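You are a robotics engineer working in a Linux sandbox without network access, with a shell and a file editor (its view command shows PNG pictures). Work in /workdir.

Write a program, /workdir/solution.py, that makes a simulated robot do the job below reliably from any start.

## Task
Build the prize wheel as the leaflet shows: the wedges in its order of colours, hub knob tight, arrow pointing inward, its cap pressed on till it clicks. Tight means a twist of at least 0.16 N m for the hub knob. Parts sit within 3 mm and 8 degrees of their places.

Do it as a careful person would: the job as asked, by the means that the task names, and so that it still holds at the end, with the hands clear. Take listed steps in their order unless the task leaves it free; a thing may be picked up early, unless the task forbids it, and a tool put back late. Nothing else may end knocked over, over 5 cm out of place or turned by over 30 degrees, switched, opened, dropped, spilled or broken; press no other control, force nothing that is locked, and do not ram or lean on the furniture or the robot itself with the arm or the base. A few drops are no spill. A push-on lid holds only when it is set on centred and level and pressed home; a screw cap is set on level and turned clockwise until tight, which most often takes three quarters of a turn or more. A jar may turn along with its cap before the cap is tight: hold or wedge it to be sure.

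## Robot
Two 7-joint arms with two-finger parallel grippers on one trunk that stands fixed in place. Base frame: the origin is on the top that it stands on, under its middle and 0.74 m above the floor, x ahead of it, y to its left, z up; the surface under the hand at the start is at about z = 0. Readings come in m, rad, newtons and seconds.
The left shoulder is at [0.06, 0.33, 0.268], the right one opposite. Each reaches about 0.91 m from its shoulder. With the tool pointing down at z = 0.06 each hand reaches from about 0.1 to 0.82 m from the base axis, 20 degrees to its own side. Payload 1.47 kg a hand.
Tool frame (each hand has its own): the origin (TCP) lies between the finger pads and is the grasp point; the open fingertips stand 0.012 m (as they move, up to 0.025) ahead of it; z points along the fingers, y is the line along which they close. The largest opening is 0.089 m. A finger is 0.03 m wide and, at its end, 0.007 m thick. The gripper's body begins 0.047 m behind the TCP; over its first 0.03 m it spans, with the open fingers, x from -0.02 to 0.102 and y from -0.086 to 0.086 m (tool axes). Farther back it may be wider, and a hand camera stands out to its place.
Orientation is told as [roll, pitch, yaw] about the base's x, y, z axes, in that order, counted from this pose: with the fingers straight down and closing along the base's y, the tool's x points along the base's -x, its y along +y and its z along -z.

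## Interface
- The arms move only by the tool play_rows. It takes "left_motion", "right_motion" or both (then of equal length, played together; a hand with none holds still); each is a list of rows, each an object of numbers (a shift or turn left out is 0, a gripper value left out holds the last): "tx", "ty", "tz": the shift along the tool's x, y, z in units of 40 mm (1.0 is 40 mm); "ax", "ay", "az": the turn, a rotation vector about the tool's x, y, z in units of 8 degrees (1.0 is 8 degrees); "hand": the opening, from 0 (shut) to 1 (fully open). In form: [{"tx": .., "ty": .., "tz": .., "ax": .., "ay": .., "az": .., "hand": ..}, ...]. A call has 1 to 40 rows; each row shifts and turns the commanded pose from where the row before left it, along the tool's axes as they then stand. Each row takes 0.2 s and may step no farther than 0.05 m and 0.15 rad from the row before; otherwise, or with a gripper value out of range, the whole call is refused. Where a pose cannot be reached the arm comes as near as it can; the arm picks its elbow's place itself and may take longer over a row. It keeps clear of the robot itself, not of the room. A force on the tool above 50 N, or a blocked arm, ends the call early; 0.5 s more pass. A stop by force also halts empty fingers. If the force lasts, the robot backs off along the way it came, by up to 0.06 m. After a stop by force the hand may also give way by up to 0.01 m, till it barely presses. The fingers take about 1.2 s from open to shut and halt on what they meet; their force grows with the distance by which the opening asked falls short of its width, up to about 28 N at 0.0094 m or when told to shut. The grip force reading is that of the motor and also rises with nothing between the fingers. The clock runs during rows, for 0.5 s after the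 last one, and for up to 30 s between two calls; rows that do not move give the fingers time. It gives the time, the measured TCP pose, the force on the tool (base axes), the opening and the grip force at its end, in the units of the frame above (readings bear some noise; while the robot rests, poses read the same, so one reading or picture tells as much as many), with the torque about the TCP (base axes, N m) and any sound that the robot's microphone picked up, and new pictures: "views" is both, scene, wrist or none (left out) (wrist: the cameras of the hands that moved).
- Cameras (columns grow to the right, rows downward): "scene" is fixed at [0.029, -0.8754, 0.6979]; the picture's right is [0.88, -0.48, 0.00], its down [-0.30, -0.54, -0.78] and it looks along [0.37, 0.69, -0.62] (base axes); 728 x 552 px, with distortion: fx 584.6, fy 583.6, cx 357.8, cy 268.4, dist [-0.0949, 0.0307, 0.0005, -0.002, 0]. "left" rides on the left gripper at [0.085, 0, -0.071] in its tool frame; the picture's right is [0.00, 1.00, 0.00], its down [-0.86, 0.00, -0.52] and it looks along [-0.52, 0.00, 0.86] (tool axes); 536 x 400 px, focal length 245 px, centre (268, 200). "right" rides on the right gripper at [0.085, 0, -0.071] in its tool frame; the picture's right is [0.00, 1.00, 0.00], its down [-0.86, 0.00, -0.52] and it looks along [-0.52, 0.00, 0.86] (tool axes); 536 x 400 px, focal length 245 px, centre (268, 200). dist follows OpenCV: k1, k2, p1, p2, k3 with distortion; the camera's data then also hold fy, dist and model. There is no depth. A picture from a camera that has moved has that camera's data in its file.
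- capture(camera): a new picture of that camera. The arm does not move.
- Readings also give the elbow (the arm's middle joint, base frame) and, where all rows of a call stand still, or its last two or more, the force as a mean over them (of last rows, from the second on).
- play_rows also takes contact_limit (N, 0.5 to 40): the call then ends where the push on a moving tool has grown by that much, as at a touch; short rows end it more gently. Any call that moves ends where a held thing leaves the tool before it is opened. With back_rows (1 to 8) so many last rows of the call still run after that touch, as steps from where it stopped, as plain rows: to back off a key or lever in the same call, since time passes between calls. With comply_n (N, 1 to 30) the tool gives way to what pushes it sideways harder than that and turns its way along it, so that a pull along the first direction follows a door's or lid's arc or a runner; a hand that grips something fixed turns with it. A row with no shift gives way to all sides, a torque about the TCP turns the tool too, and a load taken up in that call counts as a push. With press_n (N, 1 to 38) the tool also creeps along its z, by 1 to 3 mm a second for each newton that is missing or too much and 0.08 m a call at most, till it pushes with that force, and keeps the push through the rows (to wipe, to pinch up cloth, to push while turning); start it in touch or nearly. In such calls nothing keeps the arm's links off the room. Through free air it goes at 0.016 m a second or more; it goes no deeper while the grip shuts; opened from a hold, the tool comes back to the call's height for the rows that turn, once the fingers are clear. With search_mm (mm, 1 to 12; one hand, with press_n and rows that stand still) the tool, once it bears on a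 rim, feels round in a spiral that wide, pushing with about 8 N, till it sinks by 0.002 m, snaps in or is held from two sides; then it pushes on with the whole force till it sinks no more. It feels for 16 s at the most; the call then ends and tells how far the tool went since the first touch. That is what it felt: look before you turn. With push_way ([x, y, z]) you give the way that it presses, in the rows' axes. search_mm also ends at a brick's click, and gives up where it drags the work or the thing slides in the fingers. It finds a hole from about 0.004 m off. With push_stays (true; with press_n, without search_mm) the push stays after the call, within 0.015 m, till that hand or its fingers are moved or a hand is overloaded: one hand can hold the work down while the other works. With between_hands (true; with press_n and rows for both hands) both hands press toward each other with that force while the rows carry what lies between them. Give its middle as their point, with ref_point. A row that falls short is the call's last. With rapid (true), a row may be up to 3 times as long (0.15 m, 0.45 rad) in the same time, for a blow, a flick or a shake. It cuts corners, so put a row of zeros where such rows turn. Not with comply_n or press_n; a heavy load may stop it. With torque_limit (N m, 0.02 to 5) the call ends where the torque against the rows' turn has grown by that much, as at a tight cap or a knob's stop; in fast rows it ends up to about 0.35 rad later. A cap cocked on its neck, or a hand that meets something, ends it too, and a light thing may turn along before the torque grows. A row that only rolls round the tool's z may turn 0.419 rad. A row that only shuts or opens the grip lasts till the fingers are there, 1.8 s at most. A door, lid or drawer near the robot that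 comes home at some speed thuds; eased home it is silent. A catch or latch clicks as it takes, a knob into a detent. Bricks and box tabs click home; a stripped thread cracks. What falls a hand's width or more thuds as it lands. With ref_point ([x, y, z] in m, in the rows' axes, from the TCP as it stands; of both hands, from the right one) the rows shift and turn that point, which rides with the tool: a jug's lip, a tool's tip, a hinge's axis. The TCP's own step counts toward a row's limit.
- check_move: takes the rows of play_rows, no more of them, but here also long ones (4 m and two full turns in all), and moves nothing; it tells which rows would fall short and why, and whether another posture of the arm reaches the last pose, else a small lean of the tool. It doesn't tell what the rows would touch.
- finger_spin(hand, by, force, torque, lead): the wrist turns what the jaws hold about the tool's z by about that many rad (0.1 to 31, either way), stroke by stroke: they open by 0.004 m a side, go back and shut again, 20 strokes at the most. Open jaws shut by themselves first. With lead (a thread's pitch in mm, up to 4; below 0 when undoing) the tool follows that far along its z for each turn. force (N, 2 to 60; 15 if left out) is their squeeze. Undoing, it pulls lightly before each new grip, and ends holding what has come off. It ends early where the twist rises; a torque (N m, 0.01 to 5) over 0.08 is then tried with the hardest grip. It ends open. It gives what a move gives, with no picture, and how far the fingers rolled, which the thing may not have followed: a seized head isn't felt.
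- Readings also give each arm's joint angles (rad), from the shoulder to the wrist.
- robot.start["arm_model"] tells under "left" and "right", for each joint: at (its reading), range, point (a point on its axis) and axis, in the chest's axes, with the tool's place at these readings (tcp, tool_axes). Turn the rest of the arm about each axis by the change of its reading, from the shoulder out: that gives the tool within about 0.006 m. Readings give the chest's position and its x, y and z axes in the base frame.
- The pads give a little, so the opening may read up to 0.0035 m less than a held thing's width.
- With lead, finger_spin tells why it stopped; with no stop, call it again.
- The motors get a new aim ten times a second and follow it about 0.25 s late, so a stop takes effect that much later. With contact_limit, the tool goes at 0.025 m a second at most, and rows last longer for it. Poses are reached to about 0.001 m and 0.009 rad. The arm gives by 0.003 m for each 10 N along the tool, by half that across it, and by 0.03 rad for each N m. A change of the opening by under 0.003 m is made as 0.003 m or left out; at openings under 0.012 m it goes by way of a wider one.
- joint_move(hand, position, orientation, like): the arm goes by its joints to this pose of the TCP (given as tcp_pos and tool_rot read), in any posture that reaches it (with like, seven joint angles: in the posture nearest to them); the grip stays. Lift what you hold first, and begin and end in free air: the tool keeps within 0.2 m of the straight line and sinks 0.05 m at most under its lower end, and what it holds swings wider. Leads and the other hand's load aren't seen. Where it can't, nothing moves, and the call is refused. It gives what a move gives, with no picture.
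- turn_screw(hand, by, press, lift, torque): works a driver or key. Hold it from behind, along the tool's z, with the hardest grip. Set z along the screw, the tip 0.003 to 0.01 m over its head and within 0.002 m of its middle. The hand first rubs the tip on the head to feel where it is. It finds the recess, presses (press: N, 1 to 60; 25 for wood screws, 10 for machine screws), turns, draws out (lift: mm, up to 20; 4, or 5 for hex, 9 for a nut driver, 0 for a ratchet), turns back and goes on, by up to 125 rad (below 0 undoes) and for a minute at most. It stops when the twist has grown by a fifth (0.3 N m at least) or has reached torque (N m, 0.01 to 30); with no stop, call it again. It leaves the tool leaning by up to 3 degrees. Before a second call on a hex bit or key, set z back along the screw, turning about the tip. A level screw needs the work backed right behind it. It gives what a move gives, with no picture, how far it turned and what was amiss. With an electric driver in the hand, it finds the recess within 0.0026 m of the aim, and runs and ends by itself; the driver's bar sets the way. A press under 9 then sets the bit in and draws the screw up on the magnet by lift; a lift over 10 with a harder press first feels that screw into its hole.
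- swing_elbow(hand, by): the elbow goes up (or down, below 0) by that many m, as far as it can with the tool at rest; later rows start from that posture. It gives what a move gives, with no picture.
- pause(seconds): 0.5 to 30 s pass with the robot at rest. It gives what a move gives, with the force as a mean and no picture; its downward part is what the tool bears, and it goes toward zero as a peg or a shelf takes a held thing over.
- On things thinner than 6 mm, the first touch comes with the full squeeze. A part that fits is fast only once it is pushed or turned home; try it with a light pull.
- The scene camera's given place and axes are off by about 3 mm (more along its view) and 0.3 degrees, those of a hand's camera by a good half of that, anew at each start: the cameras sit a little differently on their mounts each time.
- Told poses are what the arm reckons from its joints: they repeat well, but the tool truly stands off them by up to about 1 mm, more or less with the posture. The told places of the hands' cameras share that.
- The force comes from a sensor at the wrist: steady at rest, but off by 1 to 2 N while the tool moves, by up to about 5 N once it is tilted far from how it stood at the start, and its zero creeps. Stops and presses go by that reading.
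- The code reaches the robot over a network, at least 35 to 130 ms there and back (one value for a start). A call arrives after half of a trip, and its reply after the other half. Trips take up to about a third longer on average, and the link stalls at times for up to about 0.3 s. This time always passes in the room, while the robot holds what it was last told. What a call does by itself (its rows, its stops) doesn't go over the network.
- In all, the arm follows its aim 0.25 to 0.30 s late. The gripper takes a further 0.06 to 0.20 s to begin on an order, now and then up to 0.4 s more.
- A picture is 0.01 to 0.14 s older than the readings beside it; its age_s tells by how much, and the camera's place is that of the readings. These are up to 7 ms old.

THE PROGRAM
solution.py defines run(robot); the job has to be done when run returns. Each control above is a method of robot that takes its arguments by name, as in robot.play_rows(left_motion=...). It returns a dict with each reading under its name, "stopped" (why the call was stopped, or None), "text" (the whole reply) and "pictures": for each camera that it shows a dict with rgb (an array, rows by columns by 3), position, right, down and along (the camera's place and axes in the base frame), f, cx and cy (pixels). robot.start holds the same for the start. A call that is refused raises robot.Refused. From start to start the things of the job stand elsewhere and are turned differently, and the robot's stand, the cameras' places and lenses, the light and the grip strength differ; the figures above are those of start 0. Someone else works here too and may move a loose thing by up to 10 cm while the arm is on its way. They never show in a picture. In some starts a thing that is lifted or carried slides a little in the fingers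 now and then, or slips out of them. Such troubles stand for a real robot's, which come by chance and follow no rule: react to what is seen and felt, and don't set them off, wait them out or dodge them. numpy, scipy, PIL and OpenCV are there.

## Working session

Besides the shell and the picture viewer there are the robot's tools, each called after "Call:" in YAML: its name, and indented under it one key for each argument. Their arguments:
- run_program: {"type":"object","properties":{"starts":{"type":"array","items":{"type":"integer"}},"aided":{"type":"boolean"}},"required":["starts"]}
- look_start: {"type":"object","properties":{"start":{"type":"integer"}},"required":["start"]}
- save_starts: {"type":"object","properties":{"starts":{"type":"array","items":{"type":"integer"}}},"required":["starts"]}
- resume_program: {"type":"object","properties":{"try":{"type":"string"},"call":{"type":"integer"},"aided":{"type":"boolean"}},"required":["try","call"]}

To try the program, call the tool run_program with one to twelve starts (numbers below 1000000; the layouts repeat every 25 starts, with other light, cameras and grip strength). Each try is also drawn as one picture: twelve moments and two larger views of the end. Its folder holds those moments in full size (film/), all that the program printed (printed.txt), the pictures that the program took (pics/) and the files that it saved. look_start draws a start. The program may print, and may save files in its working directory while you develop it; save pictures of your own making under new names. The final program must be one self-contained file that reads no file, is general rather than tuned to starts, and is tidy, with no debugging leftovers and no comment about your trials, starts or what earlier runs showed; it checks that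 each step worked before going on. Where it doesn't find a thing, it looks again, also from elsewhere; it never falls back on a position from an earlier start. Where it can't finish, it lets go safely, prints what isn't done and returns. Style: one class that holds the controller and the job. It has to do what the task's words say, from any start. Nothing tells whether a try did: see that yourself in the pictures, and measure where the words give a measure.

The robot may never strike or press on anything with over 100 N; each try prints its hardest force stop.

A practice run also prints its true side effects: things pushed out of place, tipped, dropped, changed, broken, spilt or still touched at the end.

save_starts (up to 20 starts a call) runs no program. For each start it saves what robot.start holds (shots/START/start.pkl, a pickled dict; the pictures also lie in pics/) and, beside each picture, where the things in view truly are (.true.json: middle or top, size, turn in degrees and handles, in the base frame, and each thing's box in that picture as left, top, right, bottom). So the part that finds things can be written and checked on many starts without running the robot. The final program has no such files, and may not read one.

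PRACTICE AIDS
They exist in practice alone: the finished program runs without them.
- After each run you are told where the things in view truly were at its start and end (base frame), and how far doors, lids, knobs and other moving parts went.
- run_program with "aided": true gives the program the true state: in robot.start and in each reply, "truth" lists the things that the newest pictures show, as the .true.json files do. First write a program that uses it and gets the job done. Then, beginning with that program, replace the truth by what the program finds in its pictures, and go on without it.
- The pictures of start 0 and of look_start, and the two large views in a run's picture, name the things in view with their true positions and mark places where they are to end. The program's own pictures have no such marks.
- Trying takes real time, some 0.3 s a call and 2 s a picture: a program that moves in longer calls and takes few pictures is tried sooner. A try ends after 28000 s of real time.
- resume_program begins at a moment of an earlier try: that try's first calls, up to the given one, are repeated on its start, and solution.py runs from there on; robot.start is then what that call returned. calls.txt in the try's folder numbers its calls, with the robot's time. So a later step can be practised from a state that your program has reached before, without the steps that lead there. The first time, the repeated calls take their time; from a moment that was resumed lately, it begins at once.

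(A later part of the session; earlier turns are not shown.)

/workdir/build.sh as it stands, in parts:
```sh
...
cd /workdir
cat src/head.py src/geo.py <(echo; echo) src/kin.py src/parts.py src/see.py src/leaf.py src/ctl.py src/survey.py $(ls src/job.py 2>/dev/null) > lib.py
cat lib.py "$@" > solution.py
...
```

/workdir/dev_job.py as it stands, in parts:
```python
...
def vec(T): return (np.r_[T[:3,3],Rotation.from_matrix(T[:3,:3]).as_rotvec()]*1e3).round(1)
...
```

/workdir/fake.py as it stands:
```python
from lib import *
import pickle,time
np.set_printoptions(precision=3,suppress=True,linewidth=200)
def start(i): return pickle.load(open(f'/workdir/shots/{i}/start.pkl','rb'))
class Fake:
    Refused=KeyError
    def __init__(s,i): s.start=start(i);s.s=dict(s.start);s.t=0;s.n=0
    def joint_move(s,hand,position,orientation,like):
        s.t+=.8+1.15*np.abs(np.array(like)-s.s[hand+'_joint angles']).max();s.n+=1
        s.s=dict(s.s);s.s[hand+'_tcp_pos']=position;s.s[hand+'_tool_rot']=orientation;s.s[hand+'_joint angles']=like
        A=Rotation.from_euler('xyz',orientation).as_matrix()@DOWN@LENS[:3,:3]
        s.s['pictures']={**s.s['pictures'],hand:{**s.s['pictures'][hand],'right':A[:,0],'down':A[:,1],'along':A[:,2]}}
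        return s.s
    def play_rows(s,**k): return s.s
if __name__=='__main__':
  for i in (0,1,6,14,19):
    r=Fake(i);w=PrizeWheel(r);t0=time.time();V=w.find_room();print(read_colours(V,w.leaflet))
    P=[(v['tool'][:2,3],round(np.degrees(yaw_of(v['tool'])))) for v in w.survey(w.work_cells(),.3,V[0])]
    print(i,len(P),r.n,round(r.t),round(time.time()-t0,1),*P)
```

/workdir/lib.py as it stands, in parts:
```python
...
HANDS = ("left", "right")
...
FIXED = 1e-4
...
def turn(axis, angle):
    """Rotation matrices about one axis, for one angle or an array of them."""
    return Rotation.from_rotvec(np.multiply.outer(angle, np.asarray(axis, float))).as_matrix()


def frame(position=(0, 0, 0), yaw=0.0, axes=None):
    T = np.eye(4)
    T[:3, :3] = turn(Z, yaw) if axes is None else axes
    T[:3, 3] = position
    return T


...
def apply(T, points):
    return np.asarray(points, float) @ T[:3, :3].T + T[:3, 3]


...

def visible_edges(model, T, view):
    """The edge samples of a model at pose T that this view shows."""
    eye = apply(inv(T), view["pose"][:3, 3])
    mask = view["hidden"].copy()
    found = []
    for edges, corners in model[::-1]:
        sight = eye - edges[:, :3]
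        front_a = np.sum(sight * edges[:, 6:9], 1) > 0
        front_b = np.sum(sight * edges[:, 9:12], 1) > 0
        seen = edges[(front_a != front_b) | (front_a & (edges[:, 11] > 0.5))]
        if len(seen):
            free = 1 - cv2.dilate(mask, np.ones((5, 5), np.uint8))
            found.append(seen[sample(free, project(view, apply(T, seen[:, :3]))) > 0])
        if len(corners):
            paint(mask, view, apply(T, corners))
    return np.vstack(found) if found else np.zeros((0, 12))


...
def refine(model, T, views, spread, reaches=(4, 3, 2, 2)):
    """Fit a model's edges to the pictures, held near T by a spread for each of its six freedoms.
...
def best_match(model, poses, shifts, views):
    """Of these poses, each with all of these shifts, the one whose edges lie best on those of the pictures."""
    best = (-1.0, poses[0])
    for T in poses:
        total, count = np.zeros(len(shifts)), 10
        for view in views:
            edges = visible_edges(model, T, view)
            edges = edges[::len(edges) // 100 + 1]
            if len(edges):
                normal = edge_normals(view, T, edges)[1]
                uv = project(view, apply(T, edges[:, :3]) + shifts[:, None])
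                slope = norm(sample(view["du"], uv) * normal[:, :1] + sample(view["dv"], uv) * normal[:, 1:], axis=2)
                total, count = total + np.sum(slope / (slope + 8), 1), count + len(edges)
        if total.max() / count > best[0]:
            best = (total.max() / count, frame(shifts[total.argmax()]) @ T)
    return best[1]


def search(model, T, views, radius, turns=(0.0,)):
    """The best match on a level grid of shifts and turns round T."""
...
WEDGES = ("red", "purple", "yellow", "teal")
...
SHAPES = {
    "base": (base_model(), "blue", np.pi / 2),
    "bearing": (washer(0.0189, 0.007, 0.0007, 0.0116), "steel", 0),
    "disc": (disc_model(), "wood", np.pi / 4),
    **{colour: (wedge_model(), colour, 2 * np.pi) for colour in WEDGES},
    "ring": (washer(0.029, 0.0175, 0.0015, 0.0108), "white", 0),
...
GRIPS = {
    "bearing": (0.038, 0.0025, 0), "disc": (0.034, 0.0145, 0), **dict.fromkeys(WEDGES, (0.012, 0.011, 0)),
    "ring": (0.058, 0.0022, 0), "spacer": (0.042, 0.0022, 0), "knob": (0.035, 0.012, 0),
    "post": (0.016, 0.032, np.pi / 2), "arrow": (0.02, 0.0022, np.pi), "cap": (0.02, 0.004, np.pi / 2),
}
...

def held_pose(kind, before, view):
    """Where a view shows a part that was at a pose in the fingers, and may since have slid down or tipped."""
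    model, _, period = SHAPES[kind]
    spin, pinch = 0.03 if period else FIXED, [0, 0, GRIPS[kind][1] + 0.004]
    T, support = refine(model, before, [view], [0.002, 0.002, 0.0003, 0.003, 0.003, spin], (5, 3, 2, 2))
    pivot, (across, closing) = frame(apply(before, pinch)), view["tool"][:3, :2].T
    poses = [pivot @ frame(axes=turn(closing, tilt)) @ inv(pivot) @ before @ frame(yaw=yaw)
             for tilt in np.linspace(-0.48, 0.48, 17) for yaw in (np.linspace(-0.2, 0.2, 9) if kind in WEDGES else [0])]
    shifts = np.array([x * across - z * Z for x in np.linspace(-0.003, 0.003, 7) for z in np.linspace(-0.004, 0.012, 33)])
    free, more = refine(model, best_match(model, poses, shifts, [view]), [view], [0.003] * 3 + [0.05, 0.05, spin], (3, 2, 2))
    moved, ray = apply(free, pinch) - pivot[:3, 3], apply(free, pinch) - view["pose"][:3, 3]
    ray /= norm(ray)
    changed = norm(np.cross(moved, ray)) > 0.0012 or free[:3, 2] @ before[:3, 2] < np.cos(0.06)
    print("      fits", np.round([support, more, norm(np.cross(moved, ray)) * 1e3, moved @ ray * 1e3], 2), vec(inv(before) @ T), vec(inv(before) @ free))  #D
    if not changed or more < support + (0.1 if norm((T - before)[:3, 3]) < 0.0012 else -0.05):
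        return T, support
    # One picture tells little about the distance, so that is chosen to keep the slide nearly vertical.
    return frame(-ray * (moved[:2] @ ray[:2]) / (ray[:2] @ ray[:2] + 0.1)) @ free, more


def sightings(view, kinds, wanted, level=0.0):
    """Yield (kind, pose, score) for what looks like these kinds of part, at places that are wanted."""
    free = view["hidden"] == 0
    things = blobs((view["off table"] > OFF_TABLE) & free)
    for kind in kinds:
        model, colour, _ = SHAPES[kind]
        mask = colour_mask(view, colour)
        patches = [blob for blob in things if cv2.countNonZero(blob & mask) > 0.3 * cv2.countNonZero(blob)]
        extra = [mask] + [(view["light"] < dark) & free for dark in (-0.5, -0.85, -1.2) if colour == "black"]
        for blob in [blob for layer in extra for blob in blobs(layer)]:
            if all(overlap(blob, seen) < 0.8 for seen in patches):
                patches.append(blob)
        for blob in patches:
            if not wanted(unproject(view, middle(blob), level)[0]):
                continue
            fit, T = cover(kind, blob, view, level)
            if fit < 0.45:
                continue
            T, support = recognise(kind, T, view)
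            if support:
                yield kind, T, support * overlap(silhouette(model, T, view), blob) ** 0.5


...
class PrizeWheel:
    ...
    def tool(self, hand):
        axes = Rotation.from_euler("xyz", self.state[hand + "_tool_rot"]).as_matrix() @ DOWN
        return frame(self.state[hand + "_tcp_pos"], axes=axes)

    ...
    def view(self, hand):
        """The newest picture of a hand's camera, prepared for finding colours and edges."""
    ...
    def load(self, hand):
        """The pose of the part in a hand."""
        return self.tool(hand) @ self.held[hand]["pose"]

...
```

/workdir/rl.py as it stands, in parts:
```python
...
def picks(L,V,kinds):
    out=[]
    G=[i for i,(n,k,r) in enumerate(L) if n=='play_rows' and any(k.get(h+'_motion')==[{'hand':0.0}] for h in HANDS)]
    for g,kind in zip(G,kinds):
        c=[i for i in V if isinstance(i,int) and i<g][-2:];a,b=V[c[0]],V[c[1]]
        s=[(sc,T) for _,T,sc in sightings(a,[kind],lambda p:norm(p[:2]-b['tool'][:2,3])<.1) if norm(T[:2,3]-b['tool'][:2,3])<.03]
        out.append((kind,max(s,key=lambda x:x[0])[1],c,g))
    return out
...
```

```bash
cd /workdir && sed -n 290,540p src/job.py; cat dev_job.py; cat dev_res.py; cat t16.py; cat rl.py
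```

```text
        self.move(hand, raised(T @ grasp, over), 0.02, min(width + 0.024, WIDEST))
        stopped = self.move(hand, T @ grasp, 0.005, contact_limit=5, views="wrist")
        second = self.view(hand)
        spread = [0.003, 0.003, 0.0003, FIXED, FIXED, 0.05 if period else FIXED]
        T = refine(model, T, [first, second], spread, (6, 4, 3, 2))[0]
        support = refine(model, T, [second], [FIXED] * 6, (2,))[1]
        print("   at grasp", round(support, 2), vec(T), vec(inv(T @ grasp) @ self.tool(hand)), stopped[:50])  #D
        if not stopped and support > FAIR:
            self.settle(hand, T @ grasp, 0.0008)
            self.grip(hand, 0)
            if abs(self.opening(hand) - width) < 0.003:
                pose = inv(self.tool(hand)) @ T
                pose[1, 3] = 0
                self.held[hand] = {"kind": kind, "pose": pose}
                self.forget(part)
                self.rise(hand, (start - self.tool(hand))[2, 3], step=0.02)
                return self.holding(hand)
            print("   WIDTH", self.opening(hand))  #D
            self.grip(hand, min(width + 0.024, WIDEST))
        self.move(hand, start, 0.02)
        self.grip(hand, WIDEST)
        return False

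    def in_hand(self, hand, view):
        """Measure where the part sits in the fingers; gives the view without it."""
        held = self.held[hand]
        model, before = SHAPES[held["kind"]][0], view["tool"] @ held["pose"]
        T, support = held_pose(held["kind"], before, view)
        print("   in hand", round(support, 2), vec(inv(before) @ T), self.opening(hand), "SLID" * bool(norm((T - before)[:3, 3]) > 0.0012 or T[:3, 2] @ before[:3, 2] < 0.999))  #D
        show(view, model, T, held["kind"])  #D
        held["pose"] = inv(view["tool"]) @ T
        return without(view, silhouette(model, T, view))

    def carry(self, hand, poses, costs, height):
        """Take the held part to a height above the easiest of these poses; tells which one that is."""
        goals, opening = poses @ inv(self.held[hand]["pose"]), self.opening(hand) + 0.01
        lift = height - poses[0, 2, 3]
        strains, q = self.efforts(hand, goals, opening, lift)
        costs = costs + strains + 0.15 * np.abs(q - self.joints(hand)).max(1)
        for k in ranked(costs)[:6]:
            arrived = self.approach(hand, goals[k], (lift, lift + 0.04), opening)
            if not self.holding(hand):
                return None
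            if arrived:
                return k
        return None

    def release(self, hand):
        kind, self.held[hand] = self.held[hand]["kind"], None
        self.grip(hand, GRIPS[kind][0] + 0.012)

    def withdraw(self, hand):
        """Rise from a part that was let go, open the hand, and look."""
        rows = self.rows(hand, raised(self.tool(hand), max(0.045, 0.14 - self.tool(hand)[2, 3])), 0.015)
        self.play(hand, rows + [{"hand": 1.0}, {}, {}, {}], views="wrist")
        return self.view(hand)

    def put_down(self, hand):
        """Lay the held part on a free spot from which it is easily taken to its seat."""
        kind = self.held[hand]["kind"]
        spots, costs = self.stopovers(kind)
        for _ in range(3):
            k = self.carry(hand, spots, costs, CARRY_HEIGHT) if len(spots) else None
            if k is None:
                break
            self.in_hand(hand, self.look(hand))
            goal = spots[k] @ inv(self.held[hand]["pose"])
            self.move(hand, raised(goal, 0.035), 0.015)
            self.move(hand, raised(goal, 0.005), 0.005, contact_limit=5) or self.move(hand, raised(goal, -0.006), 0.0015, contact_limit=3)
            if not self.holding(hand):
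                return
            print("   put down", vec(self.load(hand)))  #D
            if self.load(hand)[2, 3] < 0.005:
                self.add(kind, frame([*self.load(hand)[:2, 3], 0], yaw_of(self.load(hand))))
                self.release(hand)
                self.withdraw(hand)
                return
            self.rise(hand, CARRY_HEIGHT, step=0.015)
            costs[norm(spots[:, :2, 3] - spots[k, :2, 3], axis=1) < 0.1] = np.inf
        if self.holding(hand):
            raise RuntimeError(f"there is no place to lay the {kind} down")

    def insert(self, hand, way):
        """From above its seat, lower the held part in; gives how high it then stands, if it went in."""
        kind = self.held[hand]["kind"]
        anchor, level, mouth, clear = SEATS[kind]
        hover = clear - level + 0.003

        def goal(height):
            return raised(self.seats(kind)[way], height) @ inv(self.held[hand]["pose"])

        def standing():
            return (self.load(hand) - self.seats(kind)[way])[2, 3]

        view = self.in_hand(hand, self.look(hand))
        if kind != "disc" and self.sight(anchor, view) < FAIR:
            return None
        self.move(hand, goal(hover + 0.008), 0.015)
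        self.move(hand, goal(hover), 0.004, contact_limit=5, views="wrist")
        for attempt, probe in enumerate(PROBES):
            if not self.holding(hand):
                return None
            if attempt < 2:
                view = self.in_hand(hand, self.view(hand))
                if kind != "disc":
                    self.sight(anchor, view)
            aside = frame([*(self.tool(hand)[:2, :2] @ probe), 0])
            self.settle(hand, aside @ goal(min(standing(), hover)))
            self.rise(hand, -standing() - 0.004, step=0.002, contact_limit=3 if kind in WEDGES else 5)
            if not self.holding(hand):
                return None
            print("   lower", attempt, vec(inv(self.seats(kind)[way]) @ self.load(hand)), self.state[hand + "_force"], self.state[hand + "_torque"], (self.state["stopped"] or "FREE")[:16])  #D
            if kind == "knob" and self.catch_thread(hand):
                return standing()
            if kind not in WEDGES + ("knob",) and 0.0015 < standing() < clear - level + 0.001:
                self.rise(hand, -standing() - 0.004, step=0.002, contact_limit=11)
                if not self.holding(hand):
                    return None
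                print("   firmly", vec(inv(self.seats(kind)[way]) @ self.load(hand)), self.state[hand + "_force"], self.sounds)  #D
            if kind != "knob" and standing() < mouth - level - 0.0035:
                return standing()
            self.rise(hand, 0.003 if attempt else hover - standing(), step=0.004, views="none" if attempt else "wrist")
        return None

    def catch_thread(self, hand):
        """Start the knob on its stud, and tell by a light pull whether the thread has caught."""
        room = self.state[hand + " joints allow a turn about the tool's z of"]
        self.play(hand, [{}] * 2 + [{"az": 2.0}] * int(min(max(room) - 0.2, 3.2) / np.radians(16)), press_n=4, torque_limit=0.15)
        if not self.holding(hand):
            return False
        print("   turned", room, vec(self.load(hand)), self.state[hand + "_force"], self.state["stopped"])  #D
        self.rise(hand, 0.002)
        slack = self.state[hand + "_force"][2]
        caught = "force" in self.rise(hand, 0.006, step=0.001, contact_limit=3)
        print("   pulled", caught, slack, vec(self.load(hand)), self.state[hand + "_force"], self.state["stopped"])  #D
        return caught

    def tighten(self, hand):
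        """Screw the knob down till it takes the torque."""
        for _ in range(5):
            self.state = self.robot.finger_spin(hand=hand, by=25, force=25, torque=KNOB_TORQUE, lead=1.25)
            print("   spin", self.state["t"], vec(self.load(hand)), self.opening(hand), words(self.state))  #D
            if "rose to the torque" in (self.state["stopped"] or ""):
                return True
        return False

    def push_home(self, hand, kind, seat, standing):
        """Push a part down with the fingertips, upright if the arm can; tells whether it went home."""
        (opening, top), axes = PUSHES[kind], self.tool(hand)[:3, :3]
        upright = turn(Z, np.arctan2(-axes[0, 1], axes[1, 1])) @ DOWN
        home = frame(seat[:3, 3] + (top + fingertip(opening)) * Z, axes=upright)
        q, cost = self.postures(hand, raised(home, 0.03)[None], opening, near=self.joints(hand), count=180)
        if not np.isfinite(cost[0]) or np.abs(q[0] - self.joints(hand)).max() > 1.0:
            lowest = [-0.014 * np.clip(np.round(axes[2, 0] / 0.2), -1, 1), 0, fingertip(opening)]
            home = frame(seat[:3, 3] + top * Z - axes @ lowest, axes=axes)
        self.rise(hand, top - GRIPS[kind][1] + 0.012, step=0.01)
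        self.grip(hand, opening)
        for _ in range(3):
            self.move(hand, raised(home, standing + 0.008), 0.005, contact_limit=5)
            self.settle(hand, raised(home, standing + 0.008), 0.0006)
            for stroke in [0.016] + [0.03] * 7:
                limit = float(np.clip(HARDEST_PUSH - self.state[hand + "_force"][2], 3, 40))
                stopped = self.move(hand, raised(home, max((self.tool(hand) - home)[2, 3] - stroke, -0.025)), 0.004, contact_limit=limit)
                standing = (self.tool(hand) - home)[2, 3]
                print("   push", ((self.tool(hand) - home)[:3, 3] * 1e3).round(1), round(home[2, 2], 2), self.state[hand + "_force"], self.opening(hand), stopped[30:60], self.sounds)  #D
                if "force" in stopped:
                    break
            if standing < 0.003 and (kind != "cap" or "snap" in self.sounds):
                return True
        return False

    def wedge_lies(self, seat, view):
        """Where a wedge that was let go lies, and whether that is flat in its pocket."""
        wedge, anchor = self.parts[-1], self.work("disc")[0]["pose"]
        self.sight("disc", view)
        seat = self.work("disc")[0]["pose"] @ inv(anchor) @ seat
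        model = self.work_model([wedge], seat)
        T, support = refine(model, seat, [view], [0.002, 0.002, 0.002, 0.04, 0.04, 0.03], (4, 3, 2, 2))
        print("   result", round(support, 2), vec(inv(seat) @ T))  #D
        show(view, model, T, "result")  #D
        return T, True

    def seat(self, hand):
        """Take the held part to its seat and leave it there; tells whether it sits right."""
        kind = self.held[hand]["kind"]
        way = self.carry(hand, self.seats(kind), 0, max(CARRY_HEIGHT, SEATS[kind][3] + 0.02))
        self.sounds = ""
        standing = None if way is None else self.insert(hand, way)
        if standing is None:
            if way is not None and self.holding(hand):
                self.rise(hand, SEATS[kind][3] + 0.02 - self.load(hand)[2, 3], step=0.01)
            if self.holding(hand):
                dev_stop("not inserted")  #D
                self.put_down(hand)
                self.refind_work()
            return False
        seat = self.seats(kind)[way if kind in ("bearing", "cap") else 0]
        sits = self.tighten(hand) if kind == "knob" else True
        self.release(hand)
        if kind in PUSHES and (standing > 0.0015 or kind == "cap"):
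            sits = self.push_home(hand, kind, seat, standing)
        self.add(kind, seat, built=True)
        view = self.withdraw(hand)
        if kind in WEDGES:
            self.wedge_lies(seat, view)
        else:
            self.sight({"bearing": "base", "post": "post", "arrow": "post", "cap": "post"}.get(kind, "disc"), view)
        if not sits: dev_stop("does not sit")  #D
        return sits

    # The job

    def fit(self, kind):
        """Fetch a part of this kind and build it in, starting over after each setback."""
        for _ in range(10):
            part = self.find(kind, self.last_seen)
            lift = max(CARRY_HEIGHT - part["pose"][2, 3], 0.05)
            for cost, hand, grasp, direct in self.plans(part)[:8]:
                print(f"t={self.state['t']} c{len(LOG)}", kind, hand, round(cost, 2), "direct" if direct else "RELAY", "lean", round(np.arcsin(grasp[2, 0]), 2), "yaw", round(np.arctan2(grasp[0, 1], grasp[1, 1]), 2))  #D
                if kind == "disc" and direct:
                    self.scout(hand, grasp)
                if self.approach(hand, part["pose"] @ grasp, (lift, 0.07, 0.05), GRIPS[kind][0] + 0.022, part):
                    break
            else:
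                raise RuntimeError(f"the {kind} is out of reach")
            if self.pick(part, hand, grasp):
                if not direct:
                    self.put_down(hand)
                elif self.seat(hand):
                    dev_done(self)  #D
                    return
        raise RuntimeError(f"the {kind} could not be fitted")

    def scout(self, hand, grasp):
        """Sight the axle with the hand that is to bring the disc, which will hide it."""
        goals = self.seats("disc") @ grasp
        for _ in range(2):
            for k in ranked(self.efforts(hand, goals, WIDEST, 0.08)[0])[:4]:
                if self.approach(hand, raised(goals[k], 0.05), (0.03,), WIDEST):
                    if self.sight("base", self.look(hand)) > FAIR:
                        return
                    break
            self.refind_work()
            goals = self.seats("disc") @ grasp

    def build(self):
        if not self.parts:  #D
            self.take_stock()
        self.last_seen = self.work("base")[0]["pose"][:3, 3]
        for kind in ["bearing", "disc", *self.colours, "ring", "spacer", "knob", "post", "arrow", "cap"][len(self.work()) - 1:]:
            self.fit(kind)
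import pickle,time,traceback
SHOWN=[];LOG=[]
def vec(T): return (np.r_[T[:3,3],Rotation.from_matrix(T[:3,:3]).as_rotvec()]*1e3).round(1)
def words(r): return [l for l in r['text'].split('\n') if not l.startswith(('t:','left_','right_','chest','right joints','left joints','stopped in row'))]
def sounds(r): return [l for l in r['text'].split('\n') if 'heard' in l]
def show(v,model,T,text,px=300):
    e=visible_edges(model,T,v)
    if len(e)==0: return
    uv,n=edge_normals(v,T,e);c=(uv.min(0)+uv.max(0))/2;size=int(np.ptp(uv,axis=0).max()*1.15+40);sc=px/size
    M=np.array([[sc,0,px/2-c[0]*sc],[0,sc,px/2-c[1]*sc]])
    im=cv2.warpAffine((255*(v['rgb'][:,:,::-1]/255.)**.75).astype(np.uint8),M,(px,px),flags=cv2.INTER_CUBIC)
    o,s=trace(v,uv,n,2)
    for p,oo,ss in zip(uv,o,s):
        q=M@[*p,1];cv2.circle(im,(int(q[0]*16),int(q[1]*16)),10,(0,255,0) if abs(oo)<.9 and ss>FAINT_EDGE else (0,0,255),-1,cv2.LINE_AA,4)
    text=f'{len(SHOWN)} c{len(LOG)-1} {text}';cv2.putText(im,text,(2,14),0,.5,(0,0,0),3);cv2.putText(im,text,(2,14),0,.5,(255,255,255),1)
    SHOWN.append(cv2.imencode('.jpg',im,[1,92])[1])
def spy(robot):
    class R:
        start=robot.start;Refused=robot.Refused
        def __getattr__(s,name):
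            def call(**k):
                try: r=getattr(robot,name)(**k)
                except robot.Refused as e:
                    LOG.append((name,k,None));print('REFUSED',name,k.get('hand'),np.round(k.get('position',[0]),3),np.round(k.get('like',[0]),2),e);raise
                LOG.append((name,k,r))
                if r.get('stopped') and 'contact_limit' not in k: print('STOPPED',len(LOG)-1,name,r['stopped'][:200])
                return r
            return call
    return R()
def dev_stop(why): raise KeyboardInterrupt(why)
def dev_done(w): pickle.dump({k:v for k,v in vars(w).items() if k not in ('robot','state','finger_views')},open(f'self{len(LOG)-1+OFFSET}.pkl','wb'))
LOOKS=[0]
def dev_lost(w,kind):
    LOOKS[0]+=1
    if LOOKS[0]>10: dev_stop('lost '+kind)
RESUME=None;OFFSET=0
def resume(w): pass
def run(robot):
    global ROBOT
    ROBOT=robot
    import sys,io
    np.set_printoptions(precision=3,suppress=True,linewidth=200)
    LOG.append(('start',{},robot.start));w=PrizeWheel(spy(robot)) if not RESUME else PrizeWheel.__new__(PrizeWheel);resume(w);t0=time.time();out=sys.stdout;sys.stdout=open('out.txt','w')
    try: w.build()
    except BaseException: traceback.print_exc(file=sys.stdout)
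    finally:
        sys.stdout.close();sys.stdout=out
        print('wall',round(time.time()-t0),'cpu',round(time.process_time()),'built',sum(p['built'] for p in w.parts),open('out.txt').read()[-90:] if sum(p['built'] for p in w.parts)<17 else '')
        pickle.dump(LOG,open('log.pkl','wb'));pickle.dump(SHOWN,open('shown.pkl','wb'))
RESUME='/workdir/runs/012_start3/self238.pkl'
def resume(w):
    vars(w).update(pickle.load(open(RESUME,'rb')));w.robot=spy(ROBOT);w.state=ROBOT.start;w.finger_views={h:[0]*4 for h in HANDS}
    for p in w.parts:
        if p['built'] and p['kind']!='base': p['pose'][2,3]={'bearing':.02,'disc':.032}.get(p['kind'],.038)
import lib,sys,time,pickle
from lib import *
np.set_printoptions(precision=2,suppress=True,linewidth=200)
NOTE=[];lib.dev_note=lambda *a:NOTE.append(a)
def vec(T): return (np.r_[T[:3,3],Rotation.from_matrix(T[:3,:3]).as_rotvec()]*1e3).round(1)
rng=np.random.default_rng(0)
for run,i,kind,P,v in pickle.load(open('tmp/held.pkl','rb'))[::int(sys.argv[1])]:
    B=v['tool']@P;t=time.process_time();T,s=held_pose(kind,B,v);t=time.process_time()-t;n=NOTE[-1]
    pv=frame(apply(B,[0,0,GRIPS[kind][1]+.004]));B2=raised(pv,.005)@frame(axes=turn(v['tool'][:3,1],rng.choice([0,.15,-.15])))@inv(pv)@B
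    T2,s2=held_pose(kind,B2,v)
    d=lambda A,B:np.r_[(A-B)[:3,3]@v['tool'][:3,:3],Rotation.from_matrix(A[:3,:3]@B[:3,:3].T).as_rotvec()@v['tool'][:3,:3]]*1e3
    print(run[4:],i,kind[:5],np.array(n)*[1,1,1e3,1,1e3],d(T,B).round(1),'|',d(T2,T).round(1),round(t,1))
from ds import *
def load(run):
    run=glob.glob('/workdir/runs/'+run+'*')[0];L=pickle.load(open(run+'/log.pkl','rb'))
    class R: start=L[0][2]
    w=PrizeWheel(R);V={}
    for i,(n,k,r) in enumerate(L):
        if not r: continue
        w.state=r
        for h in (r.get('pictures') or {}):
            if h in HANDS: v=w.view(h);v['hand']=h;v['opening']=w.opening(h);V[i if i else h]=v
    return w,L,V
def picks(L,V,kinds):
    out=[]
    G=[i for i,(n,k,r) in enumerate(L) if n=='play_rows' and any(k.get(h+'_motion')==[{'hand':0.0}] for h in HANDS)]
    for g,kind in zip(G,kinds):
        c=[i for i in V if isinstance(i,int) and i<g][-2:];a,b=V[c[0]],V[c[1]]
        s=[(sc,T) for _,T,sc in sightings(a,[kind],lambda p:norm(p[:2]-b['tool'][:2,3])<.1) if norm(T[:2,3]-b['tool'][:2,3])<.03]
        out.append((kind,max(s,key=lambda x:x[0])[1],c,g))
    return out
ORDER=['bearing','disc']+list(WEDGES)*2+['ring','spacer','knob','post','arrow','cap']
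```

```bash
cd /workdir && cat t15.py; cat ds.py; ls runs | tail -30; cat o.sh; ./o.sh 018_start27 170 | tail -90
```

```text
import lib,sys,time
from rl import *
lib.dev_note=lambda *a:NOTE.append(a)
def vec(T): return (np.r_[T[:3,3],Rotation.from_matrix(T[:3,:3]).as_rotvec()]*1e3).round(1)
cases=[]
for run in sys.argv[1:]:
    w,L,V=load(run)
    kinds=['bearing','disc']+list(read_colours([V['left'],V['right']],find_leaflet([V['left'],V['right']],np.array([.4,.03,0]))[0]) or WEDGES*2)+['ring','spacer','knob','post','arrow','cap']
    G=[i for i,(n,k,r) in enumerate(L) if n=='play_rows' and any(k.get(h+'_motion')==[{'hand':0.0}] for h in HANDS)]
    for g,kind in zip(G,kinds):
        c=[i for i in V if isinstance(i,int) and i<g][-2:];a,b=V[c[0]],V[c[1]]
        s=[(sc,T) for _,T,sc in sightings(a,[kind],lambda p:norm(p[:2]-b['tool'][:2,3])<.1) if norm(T[:2,3]-b['tool'][:2,3])<.03]
        if not s: print(run,kind,'none');continue
        T=max(s,key=lambda x:x[0])[1];T=refine(SHAPES[kind][0],T,[a,b],[.003,.003,.0003,FIXED,FIXED,.05 if SHAPES[kind][2] else FIXED],(6,4,3,2))[0]
        w.state=L[g][2];h=b['hand'];P=inv(w.tool(h))@T;P[1,3]=0
        for i in [i for i in V if isinstance(i,int) and i>g and V[i]['hand']==h][:2]:
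            if V[i]['opening']<GRIPS[kind][0]+.003: cases.append((run,i,kind,P,V[i]))
pickle.dump(cases,open('tmp/held.pkl','wb'));print(len(cases))
from fake import *
from lay import things
import glob
NAME={'wheel base':'base','thrust bearing':'bearing','wheel disc':'disc','keeper ring':'ring','brass spacer':'spacer','pointer post':'post','pointer arrow':'arrow','hub knob':'knob','pointer cap':'cap',**{c+' wedge':c for c in WEDGES}}
def tpose(t):
    k=NAME.get(t['name'],t['name']);T=frame([*t['centre'][:2],t['foot_top_z'][0]],np.radians(t['yaw']))
    if k in WEDGES: T=T@frame([.0878-.0605,0,0])
    if k=='arrow': T=T@frame([.02,0,0],np.pi)
    return k,T
def dedupe(L): return list({(t['name'],tuple(t['centre'])):t for t in L}.values())
def views_of(log,w=None):
    class R: start=log[0][2]
    w=PrizeWheel(R);V=w.find_room()
    for v,h in zip(V,HANDS): v['hidden']|=w.screens(h,v);v['hand']=h
    for n,k,r in log[1:]:
        w.state=r
        for h in (r.get('pictures') or {}):
            if h in HANDS: v=w.view(h);v['hidden']|=w.screens(h,v);v['hand']=h;V.append(v)
    return w,V
def dataset():
    D={}
    for i in range(25): D[i]=([('start',{},start(i))],things(i))
    for f in sorted(glob.glob('runs/006_*/log.pkl')):
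        i=int(f.split('start')[1].split('/')[0]);log=pickle.load(open(f,'rb'))[0]
        D[i]=(log,dedupe(things(i)+[t for _,_,r in log for t in r.get('truth',[])]))
    return D
def sheet(ims,cols,out='/workdir/tmp/a.png'):
    H=max(i.shape[0] for i in ims);W=max(i.shape[1] for i in ims)
    ims=[cv2.copyMakeBorder(i,0,H-i.shape[0],0,W-i.shape[1],0) for i in ims]
    while len(ims)%cols: ims.append(ims[0]*0)
    cv2.imwrite(out,np.vstack([np.hstack(ims[j:j+cols]) for j in range(0,len(ims),cols)]))
def overlay(v,model,T,px=200,text='',size=None,dots=True):
    e=visible_edges(model,T,v)
    if len(e)==0: return np.zeros((px,px,3),np.uint8)
    uv,n=edge_normals(v,T,e);c=(uv.min(0)+uv.max(0))/2;size=size or int(np.ptp(uv,axis=0).max()*1.3+14);sc=px/size
    M=np.array([[sc,0,px/2-c[0]*sc],[0,sc,px/2-c[1]*sc]])
    im=cv2.warpAffine((255*(v['rgb'][:,:,::-1]/255.)**.75).astype(np.uint8),M,(px,px),flags=cv2.INTER_CUBIC)
    o,s=trace(v,uv,n,2)
    for p,oo,ss in list(zip(uv,o,s))[::2 if px<300 else 1]*dots:
        q=M@[*p,1];cv2.circle(im,(int(q[0]*16),int(q[1]*16)),12,(0,255,0) if abs(oo)<.9 and ss>FAINT_EDGE else (0,0,255),-1,cv2.LINE_AA,4)
    for k,t in enumerate(text.split('\n')): cv2.putText(im,t,(2,12+13*k),0,.42,(0,0,0),3);cv2.putText(im,t,(2,12+13*k),0,.42,(255,255,255),1)
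    return im
if __name__=='__main__':
    D=dataset();out={}
    for i,(log,tr) in D.items():
        w,V=views_of(log);tr=[tpose(t) for t in tr];out[i]=(w.leaflet,V,tr)
        if len(log)>1: print(i,len(V),[(k,apply(inv(w.leaflet),T[:3,3])[:2].round(2).tolist()) for k,T in tr if k not in SHAPES],[k for k in SHAPES if k not in dict(tr)],[(inv(LENS)@w.lens[h])[:3,3]*1e3 for h in HANDS])
    pickle.dump(out,open('tmp/ds.pkl','wb'))
    import collections
    S=collections.defaultdict(list)
    for i,(L,V,tr) in out.items():
        for k,T in tr:
            if k not in SHAPES: continue
            for v in V:
                if in_sight(v,T[None,:3,3],.6)[0]:
                    m=cv2.erode(silhouette(SHAPES[k][0],T,v),np.ones((3,3),np.uint8))>0
                    if m.sum()<10: continue
                    a=np.radians(v['hue'][m]);s=v['saturation'][m];c=np.median(np.c_[s*np.cos(a),s*np.sin(a)],0)
                    S[k].append((wrap(np.arctan2(c[1],c[0])-.9)*57.3+51.6,norm(c),np.median(v['light'][m]),np.median(v['off table'][m]),colour_mask(v,SHAPES[k][1])[m].mean()))
    for k,a in S.items():
        a=np.array(a);print(k,len(a),*[n+str(np.percentile(a[:,j],[0,5,50,95,100]).round(2 if j else 0).tolist()) for j,n in enumerate(['hue','sat','L','off','frac'])])
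def vec(T): return np.r_[T[:3,3],Rotation.from_matrix(T[:3,:3]).as_rotvec()]*1e3
def dimfit(build,d0,sets,free=(1,1,0,0,0,0),iters=(3,2,2,2),prior=.2):
    """sets: [(T,views)] sharing dimensions"""
    keys=list(d0);d=np.array([d0[k] for k in keys],float);free=np.array(free,float);Ts=[T for T,_ in sets];n=len(sets)
    B=lambda d:build(**{k:x*1e-3 for k,x in zip(keys,d)})
    flat=lambda M: np.vstack([e for e,_ in M])
    for reach in iters:
        M=B(d);A=flat(M);Ms=[flat(B(d+u*1e-4)) for u in np.eye(len(d))]
        k=0;Mi=[]
        for e,c in M: Mi.append((np.c_[e,np.arange(k,k+len(e))],c));k+=len(e)
        rows=[]
        for j,(T,(_,views)) in enumerate(zip(Ts,sets)):
          for v in views:
            e=visible_edges(Mi,T,v)
            if len(e)==0: continue
            idx=e[:,12].astype(int);uv,nn=edge_normals(v,T,e);o,s=trace(v,uv,nn,reach);J=np.zeros((len(e),6*n+len(d)))
            J[:,6*j:6*j+6]=np.transpose([((project(v,apply(nudged(T,u*1e-5),e[:,:3]))-uv)*nn).sum(1)/1e-2*(f>0) for u,f in zip(np.eye(6),free)])
            J[:,6*n:]=np.transpose([((project(v,apply(T,m[idx,:3]))-uv)*nn).sum(1)/1e-4 if len(m)==len(A) else uv[:,0]*0 for m in Ms])
            rows.append(np.c_[J,o,s])
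        rows=np.vstack(rows);J,o,s=rows[:,:-2],rows[:,-2],rows[:,-1];st=np.zeros(J.shape[1])
        for sc in np.array([1,.6,.4,.3,.25])*reach:
            w=np.clip((s-2)/6,0,1)/(1+((o-J@st)/sc)**2)**2
            st=np.linalg.solve((J.T*w)@J+np.diag(np.r_[[1e-3,1e-3,.2,1e-3,1e-3,1e-4]*n,[prior]*len(d)]),(J.T*w)@o)
        Ts=[nudged(T,st[6*j:6*j+6]*1e-3) for j,T in enumerate(Ts)];d=d+st[6*n:]
    r=o-J@st
    print({k:round(float(x),2) for k,x in zip(keys,d)},'sup',np.mean((abs(r)<.9)&(s>2)).round(2),'rms',np.sqrt((w*r*r).sum()/w.sum()).round(2))
    return B(d),Ts
003_start19
004_start19
005_start19
006_start0
006_start1
006_start14
006_start21
007_start3
008_start3
009_start3
010_start3
011_start0
011_start3
012_start0
012_start3
013_start3
014_start3
015_start27
015_start29
015_start30
015_start32
016_start29
017_start27
017_start29
017_start30
017_start32
018_start27
018_start29
018_start30
018_start32
#!/bin/bash
grep -v '^  File\|^    [a-z^~]\|^Trace\|^   *[~^]\|^stock\|      fits' runs/$1*/out.txt | sed 's/  */ /g' | cut -c1-${2:-200}
 result 0.89 [ 0.6 -0. 0.4 3.1 -47.3 -0.5]
t=355.8 c191 ring right 2.24 direct lean -0.35 yaw -2.36
 seen 0.84 [-0.8 0. 0. 0. 0. 0. ]
 at grasp 0.91 [ 147.3 -483.4 -0.1 0. 0. 0. ] [-0.4 0.1 0.4 -4.6 1. 1.1] 
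 in hand 0.94 [-0. 0.2 -0.1 -0. 0.1 0. ] 0.0579 
 sight disc 0.82 [ 0.4 -0.3 0.3 0.4 0.4 -0.9] 32.2
 in hand 0.86 [-0. 0. -0.1 -0.2 -0. -0. ] 0.0579 
 sight disc 0.75 [ 0.1 0.1 -0. -0.2 -0.5 -0.3] 32.2
 lower 0 [-0. -0.6 -0.6 8.5 -2.8 -1.5] [-0.7, 0.4, 1.2] [-0.04, -0.14, 0.01] stopped in row 2
 sight disc 0.77 [-0.3 -0.4 0.1 0.1 1. 1.2] 32.3
t=389.5 c209 spacer right 0.29 direct lean 0.0 yaw -1.96
 seen 0.7 [-0.7 1.3 -0.1 0. -0. 0. ]
 at grasp 0.94 [ 428.1 -499.8 -0. 0. 0. 0. ] [ 0.2 0.3 -0.7 2. -0. -3.5] 
 in hand 0.82 [-0.1 0. 0.1 0.4 0. -0. ] 0.0416 
 sight disc 0.89 [ 0.7 0.1 0.2 0.4 -0.8 0.5] 32.5
 in hand 0.8 [ 0.1 -0. 0.1 0.5 0.1 -0. ] 0.0416 
 sight disc 0.86 [-0.2 -0.1 -0.2 0. 0.3 -0.4] 32.3
 lower 0 [ 0.3 0.1 -0.2 4.3 -0.9 -0.1] [-1.0, 0.2, 1.1] [-0.07, -0.09, 0.0] stopped in row 1
 sight disc 0.88 [ 0.3 0. 0.2 0.1 -0. -0.5] 32.5
t=417.3 c223 knob left 1.4 direct lean 0.0 yaw -2.36
 seen 0.71 [-1.8 0.7 -0. 0. 0. 0. ]
 at grasp 0.72 [ 198.8 -210.2 0.1 0. 0. -0. ] [-0.7 0.3 -0.4 0. 0. -1.8] 
 in hand 0.65 [-0.4 0.4 -0. 0. 0. 0. ] 0.0355 
 sight disc 0.8 [-1.4 0.5 -1. -0.3 -0.4 -0.9] 31.5
 in hand 0.68 [ 0.1 0. -0. 0. 0. 0. ] 0.0355 
 sight disc 0.72 [ 0. 0.3 -0.3 0.1 0.2 -0.8] 31.3
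 lower 0 [-0.1 0.3 7.8 0.8 -4. 0.5] [0.2, 0.2, 0.6] [0.02, 0.02, 0.02] stopped in row 4
 turned [4.712, -2.094] [ 418.3 -28. 80.1 -2.8 -1.9 -2025. ] [-0.2, 2.1, 3.4] None
 pulled True -1.2 [ 418.3 -28. 80.2 -2.8 -1.9 -2025. ] [0.7, 0.6, 0.2] stopped in row 3 (left hand): the force on the tool changed by as much as was asked; the commanded 
 spin 515.0 [ 417.6 -28. 78.3 4.3 -5.6 2857.2] 0.0525 ['fingers rolled: 17.104', 'strokes: 6']
 spin 579.8 [ 417.6 -27.5 76.7 -5.8 -4.1 2843.2] 0.0525 ['fingers rolled: 15.708', 'strokes: 6']
STOPPED 243 finger_spin the twist at the wrist rose to the torque asked for
 spin 604.5 [ 416.8 -28.4 76.2 -2.8 -1.8 -2053. ] 0.0525 ['fingers rolled: 1.484', 'strokes: 3', 'stopped: the twist at the wrist rose to the torque asked for']
 sight disc 0.82 [ 0.2 -0.5 0.8 -0.6 -0.3 0.6] 32.1
t=608.4 c246 post left 0.09 direct lean 0.0 yaw 0.0
 seen 0.94 [ -1.3 2.5 -0. -0. -0. 179.9]
 at grasp 0.86 [ 513.5 138.7 -0.2 -0. -0. 1502.9] [ 1.3 -0.5 -0.1 -0. 3. 15.9] 
 in hand 0.94 [ -3.7 0.3 3.7 3.9 113.8 -0.9] 0.016 SLID
 sight base 0.87 [-0.1 -1. -0.1 -0.2 -0.3 -0.2] -0.1
 in hand 0.94 [ 0.7 -0. -0. -0.6 0. 3.6] 0.016 
 sight base 0.59 [-0.9 0.8 0.1 0.1 0.1 16.3] 0.1
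 lower 0 [ 0.3 0.3 22.5 1.5 3.9 -2.2] [0.1, 0.1, 1.3] [0.1, 0.06, 0.03] stopped in row 3
 in hand 0.93 [ 0. -0. -0. -0.3 0. 0.4] 0.016 
 sight base 0.75 [ 1.2 -0.8 -0.1 -0. 0.1 -16.8] -0.0
 lower 1 [-0.4 -0.2 21.5 1. 4. 2.9] [0.1, -0.1, 0.3] [0.02, 0.09, 0.03] stopped in row 4
 lower 2 [-1.5 -0.3 12.7 2. -0. 2. ] [-0.4, -2.5, 0.4] [-0.09, 0.17, 0.11] stopped in row 8
 firmly [-1.5 -0.3 12.4 3. 2. 5.2] [-0.7, -2.4, 0.5] 
 push [ 0.1 -0.1 5.2] -1.0 [0.3, -0.3, 0.0] 0.0 
 push [ 3.3 -4.5 -0.2] -1.0 [-5.9, 6.5, 31.5] 0.0 
 push [ 3.6 -4.6 -0.3] -1.0 [0.4, 0.3, 0.8] 0.0 the force on the tool changed 
 sight base 0.73 [ 0. 0.3 -0. -0. -0.1 0.4] -0.0
 sight post 0.91 [ 0.2 0.1 0. -0. -0. 0.4] 20.0
t=658.3 c283 arrow right 0.44 direct lean 0.0 yaw -3.14
 seen 0.99 [-1.2 0.2 -0.1 -0. 0. 10.3]
 at grasp 0.66 [ 231. -544.5 -0.2 -0. 0. -871.5] [-0.2 0.2 -0.5 3. 2. 4.1] 
 in hand 0.71 [ -0.9 -0.3 -1.1 -36.9 119.9 -1.7] 0.0198 SLID
 sight base 0.91 [-0.5 2.2 -0. 0.1 -0. 0.8] -0.0
 sight post 1.0 [-0.2 0.2 -0. -0. 0. 1.6] 20.0
 in hand 0.66 [-0. 0.3 -0. 0. -0.1 -9.4] 0.0198 
 sight base 0.93 [-0.2 -0.3 0. 0. -0. 0.3] -0.0
 sight post 0.0 [ 0. -0.2 -0. 0. 0. -2. ] 20.0
 lower 0 [ 0.1 -0.3 9.7 -2.5 8.6 -0.7] [-0.4, -0.4, 0.8] [-0.06, -0.16, -0.01] stopped in row 1
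 firmly [-0.2 -0.5 -0.7 -1.4 3.6 -0.6] [-0.5, -0.2, 4.5] 
 sight base 0.91 [-0.1 -0.1 -0. 0. 0. -1.3] -0.0
 sight post 0.8 [ 0.3 -0.2 -0. 0. 0.1 -3.6] 20.0
t=688.8 c301 cap right 1.71 direct lean -0.2 yaw 1.57
 seen 0.97 [ -0.3 2.2 0. 0. -0. -80.8]
 at grasp 0.58 [ 697.4 -394.4 0. 0. -0. 625.8] [ 0.5 -0.1 -0.1 -1.2 -2. 3.9] 
 in hand 0.97 [ -0.2 -2.7 0.6 -363.4 -3.8 -2.9] 0.0198 SLID
 sight base 0.78 [-0.5 0.2 0. -0. 0. -2.1] 0.0
 sight post 0.92 [ 0. -0.1 -0. 0. 0. 1.1] 20.0
 in hand 1.0 [ 0.2 -0.1 0.6 -69.4 -4.3 -0.6] 0.0198 SLID
 sight base 0.93 [ 0.4 -0. -0.1 -0. -0. 3. ] -0.0
 sight post 0.0 [-0.3 0.1 0. -0. -0.1 0.5] 20.0
 lower 0 [ 0.6 0.1 12.9 -0.7 -4.1 -0.5] [-0.7, 0.1, 0.1] [-0.01, -0.1, -0.02] stopped in row 4
 in hand 0.93 [ -0.2 -1.9 -2.3 -340.8 -2.5 4.7] 0.0198 SLID
 sight base 0.87 [ 0.1 -0.4 0. 0. 0. -0.7] -0.0
 sight post 0.0 [-0.3 0.1 0. -0. -0.1 0.5] 20.0
 lower 1 [ 0. 0.4 9.8 -4.4 -1.3 -1.2] [-0.6, 0.0, 0.0] [-0.02, -0.11, -0.06] stopped in row 5
 firmly [ 0.5 -0.6 3.6 -0.5 -6.4 -0.4] [-0.4, -0.2, 1.5] 
 push [-0.7 0.4 -3.8] -1.0 [-0.9, 0.3, 0.1] 0.0 thud
 push [ 4.1 3. -3.9] -1.0 [-12.2, -2.8, 35.9] 0.0 thud
 push [ 4.6 3.4 -3.8] -1.0 [-1.0, 0.0, 1.1] 0.0 the force on the tool changed thud
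 push [ 2.3 1.4 -3.9] -1.0 [-2.0, -0.4, 11.4] 0.0 thud
 push [ 3.8 2.9 -4. ] -1.0 [-0.9, 0.3, 1.4] 0.0 the force on the tool changed thud
 push [ 3.1 1.4 -3.7] -1.0 [-1.9, -0.3, 13.5] 0.0 thud
 push [ 2.2 1.2 -3.9] -1.0 [-1.0, -0.3, 1.1] 0.0 the force on the tool changed thud
 sight base 0.77 [-0.1 0.6 0. 0. 0. -0.3] 0.0
 sight post 0.0 [-0.3 0.1 0. -0. -0.1 0.5] 20.0
KeyboardInterrupt: does not sit
```

```bash
cd /workdir && python - <<'E'
import re
p='src/geo.py';s=open(p).read()
s=s.replace('''def visible_edges(model, T, view):
    """The edge samples of a model at pose T that this view shows."""''','''def visible_edges(model, T, view, crease=0.5):
    """The edge samples of a model at pose T that this view shows: its outline, and creases this crisp."""''')
s=s.replace("(edges[:, 11] > 0.5))]","(edges[:, 11] > crease))]")
s=s.replace('''            edges = visible_edges(model, T, view)
            edges = edges[::len''','''            edges = visible_edges(model, T, view, 0.05)
            edges = edges[::len''')
open(p,'w').write(s)
p='src/see.py';s=open(p).read()
a=s.index('def held_pose');b=s.index('def sightings')
s=s[:a]+'''def held_pose(kind, before, view):
    """Where a view shows a part that was at a pose in the fingers, and may since have slid down or tipped."""
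    model, _, period = SHAPES[kind]
    spin, sway = 0.03 if period else FIXED, 0.05 if kind in WEDGES else 0.003
    T, support = refine(model, before, [view], [0.001, 0.001, 0.0003, 0.003, 0.003, spin], (4, 3, 2, 2))
    pivot = frame(apply(before, [0, 0, GRIPS[kind][1] + 0.004]))
    poses = [pivot @ frame(axes=turn(view["tool"][:3, 1], tilt)) @ inv(pivot) @ before @ frame(yaw=yaw)
             for tilt in np.linspace(-0.48, 0.48, 17) for yaw in np.linspace(-0.2, 0.2, 9)] if kind in WEDGES else [before]
    slid = best_match(model, poses, np.outer(np.linspace(-0.012, 0.004, 33), Z), [view])
    slid, more = refine(model, slid, [view], [0.0004, 0.0004, 0.003, sway, sway, spin], (3, 2, 2))
    differs = norm((slid - T)[:3, 3]) > 0.0015 or slid[:3, 2] @ before[:3, 2] < np.cos(0.08)
    print("      fits", np.round([support, more], 2), vec(inv(before) @ T), vec(inv(before) @ slid))  #D
    if differs and more > support + (0.15 if norm((T - before)[:2, 3]) < 0.001 else -0.05):
        return slid, more
    return T, support


'''+s[b:]
open(p,'w').write(s)
E
./build.sh dev_job.py
cat > t15.py <<'E'
import lib,sys,time,re
from rl import *
cases=[];picksets=[]
for run in sys.argv[1:]:
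    w,L,V=load(run);txt=open(glob.glob('runs/'+run+'*')[0]+'/out.txt').read()
    marks=[(int(a),b) for a,b in re.findall(r'^t=\S+ c(\d+) (\w+)',txt,re.M)]
    G=[i for i,(n,k,r) in enumerate(L) if n=='play_rows' and any(k.get(h+'_motion')==[{'hand':0.0}] for h in HANDS)]
    for g in G:
        kind=[b for a,b in marks if a<=g][-1]
        c=[i for i in V if isinstance(i,int) and i<g][-2:];a,b=V[c[0]],V[c[1]]
        if L[g][2][b['hand']+'_gripper_width']<.005 or a['opening']<.085: continue
        s=[(sc,T) for _,T,sc in sightings(a,[kind],lambda p:norm(p[:2]-b['tool'][:2,3])<.1) if norm(T[:2,3]-b['tool'][:2,3])<.03]
        if not s: print(run,kind,'none');continue
        T0=max(s,key=lambda x:x[0])[1];picksets.append((run,c,kind,T0,a,b))
        T=search(SHAPES[kind][0],T0,[a,b],.006)
        T=refine(SHAPES[kind][0],T,[a,b],[.003,.003,.0003,FIXED,FIXED,.05 if SHAPES[kind][2] else FIXED],(3,2,2))[0]
        w.state=L[g][2];h=b['hand'];P=inv(w.tool(h))@T;P[1,3]=0
        for i in [i for i in V if isinstance(i,int) and i>g and V[i]['hand']==h][:3]:
            if abs(V[i]['opening']-GRIPS[kind][0])<.003: cases.append((run,i,kind,P,V[i]))
            else: break
pickle.dump(cases,open('tmp/held.pkl','wb'));pickle.dump(picksets,open('tmp/picks.pkl','wb'));print(len(cases))
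E
time python t15.py 015_start30 018_start27 018_start29 018_start30 018_start32; ls -la tmp/*.pkl
```

```text
015_start30 bearing none
018_start30 bearing none
114
-rw-r--r-- 1 agent agent  864608345 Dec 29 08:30 tmp/ds.pkl
-rw-r--r-- 1 agent agent 1173311673 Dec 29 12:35 tmp/held.pkl
-rw-r--r-- 1 agent agent       4172 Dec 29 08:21 tmp/leaf.pkl
-rw-r--r-- 1 agent agent 1173311257 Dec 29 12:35 tmp/picks.pkl
-rw-r--r-- 1 agent agent 1204186851 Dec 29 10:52 tmp/picks2.pkl
-rw-r--r-- 1 agent agent     261895 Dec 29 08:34 tmp/rec.pkl
real	0m31.359s
user	0m21.806s
sys	0m8.387s
```

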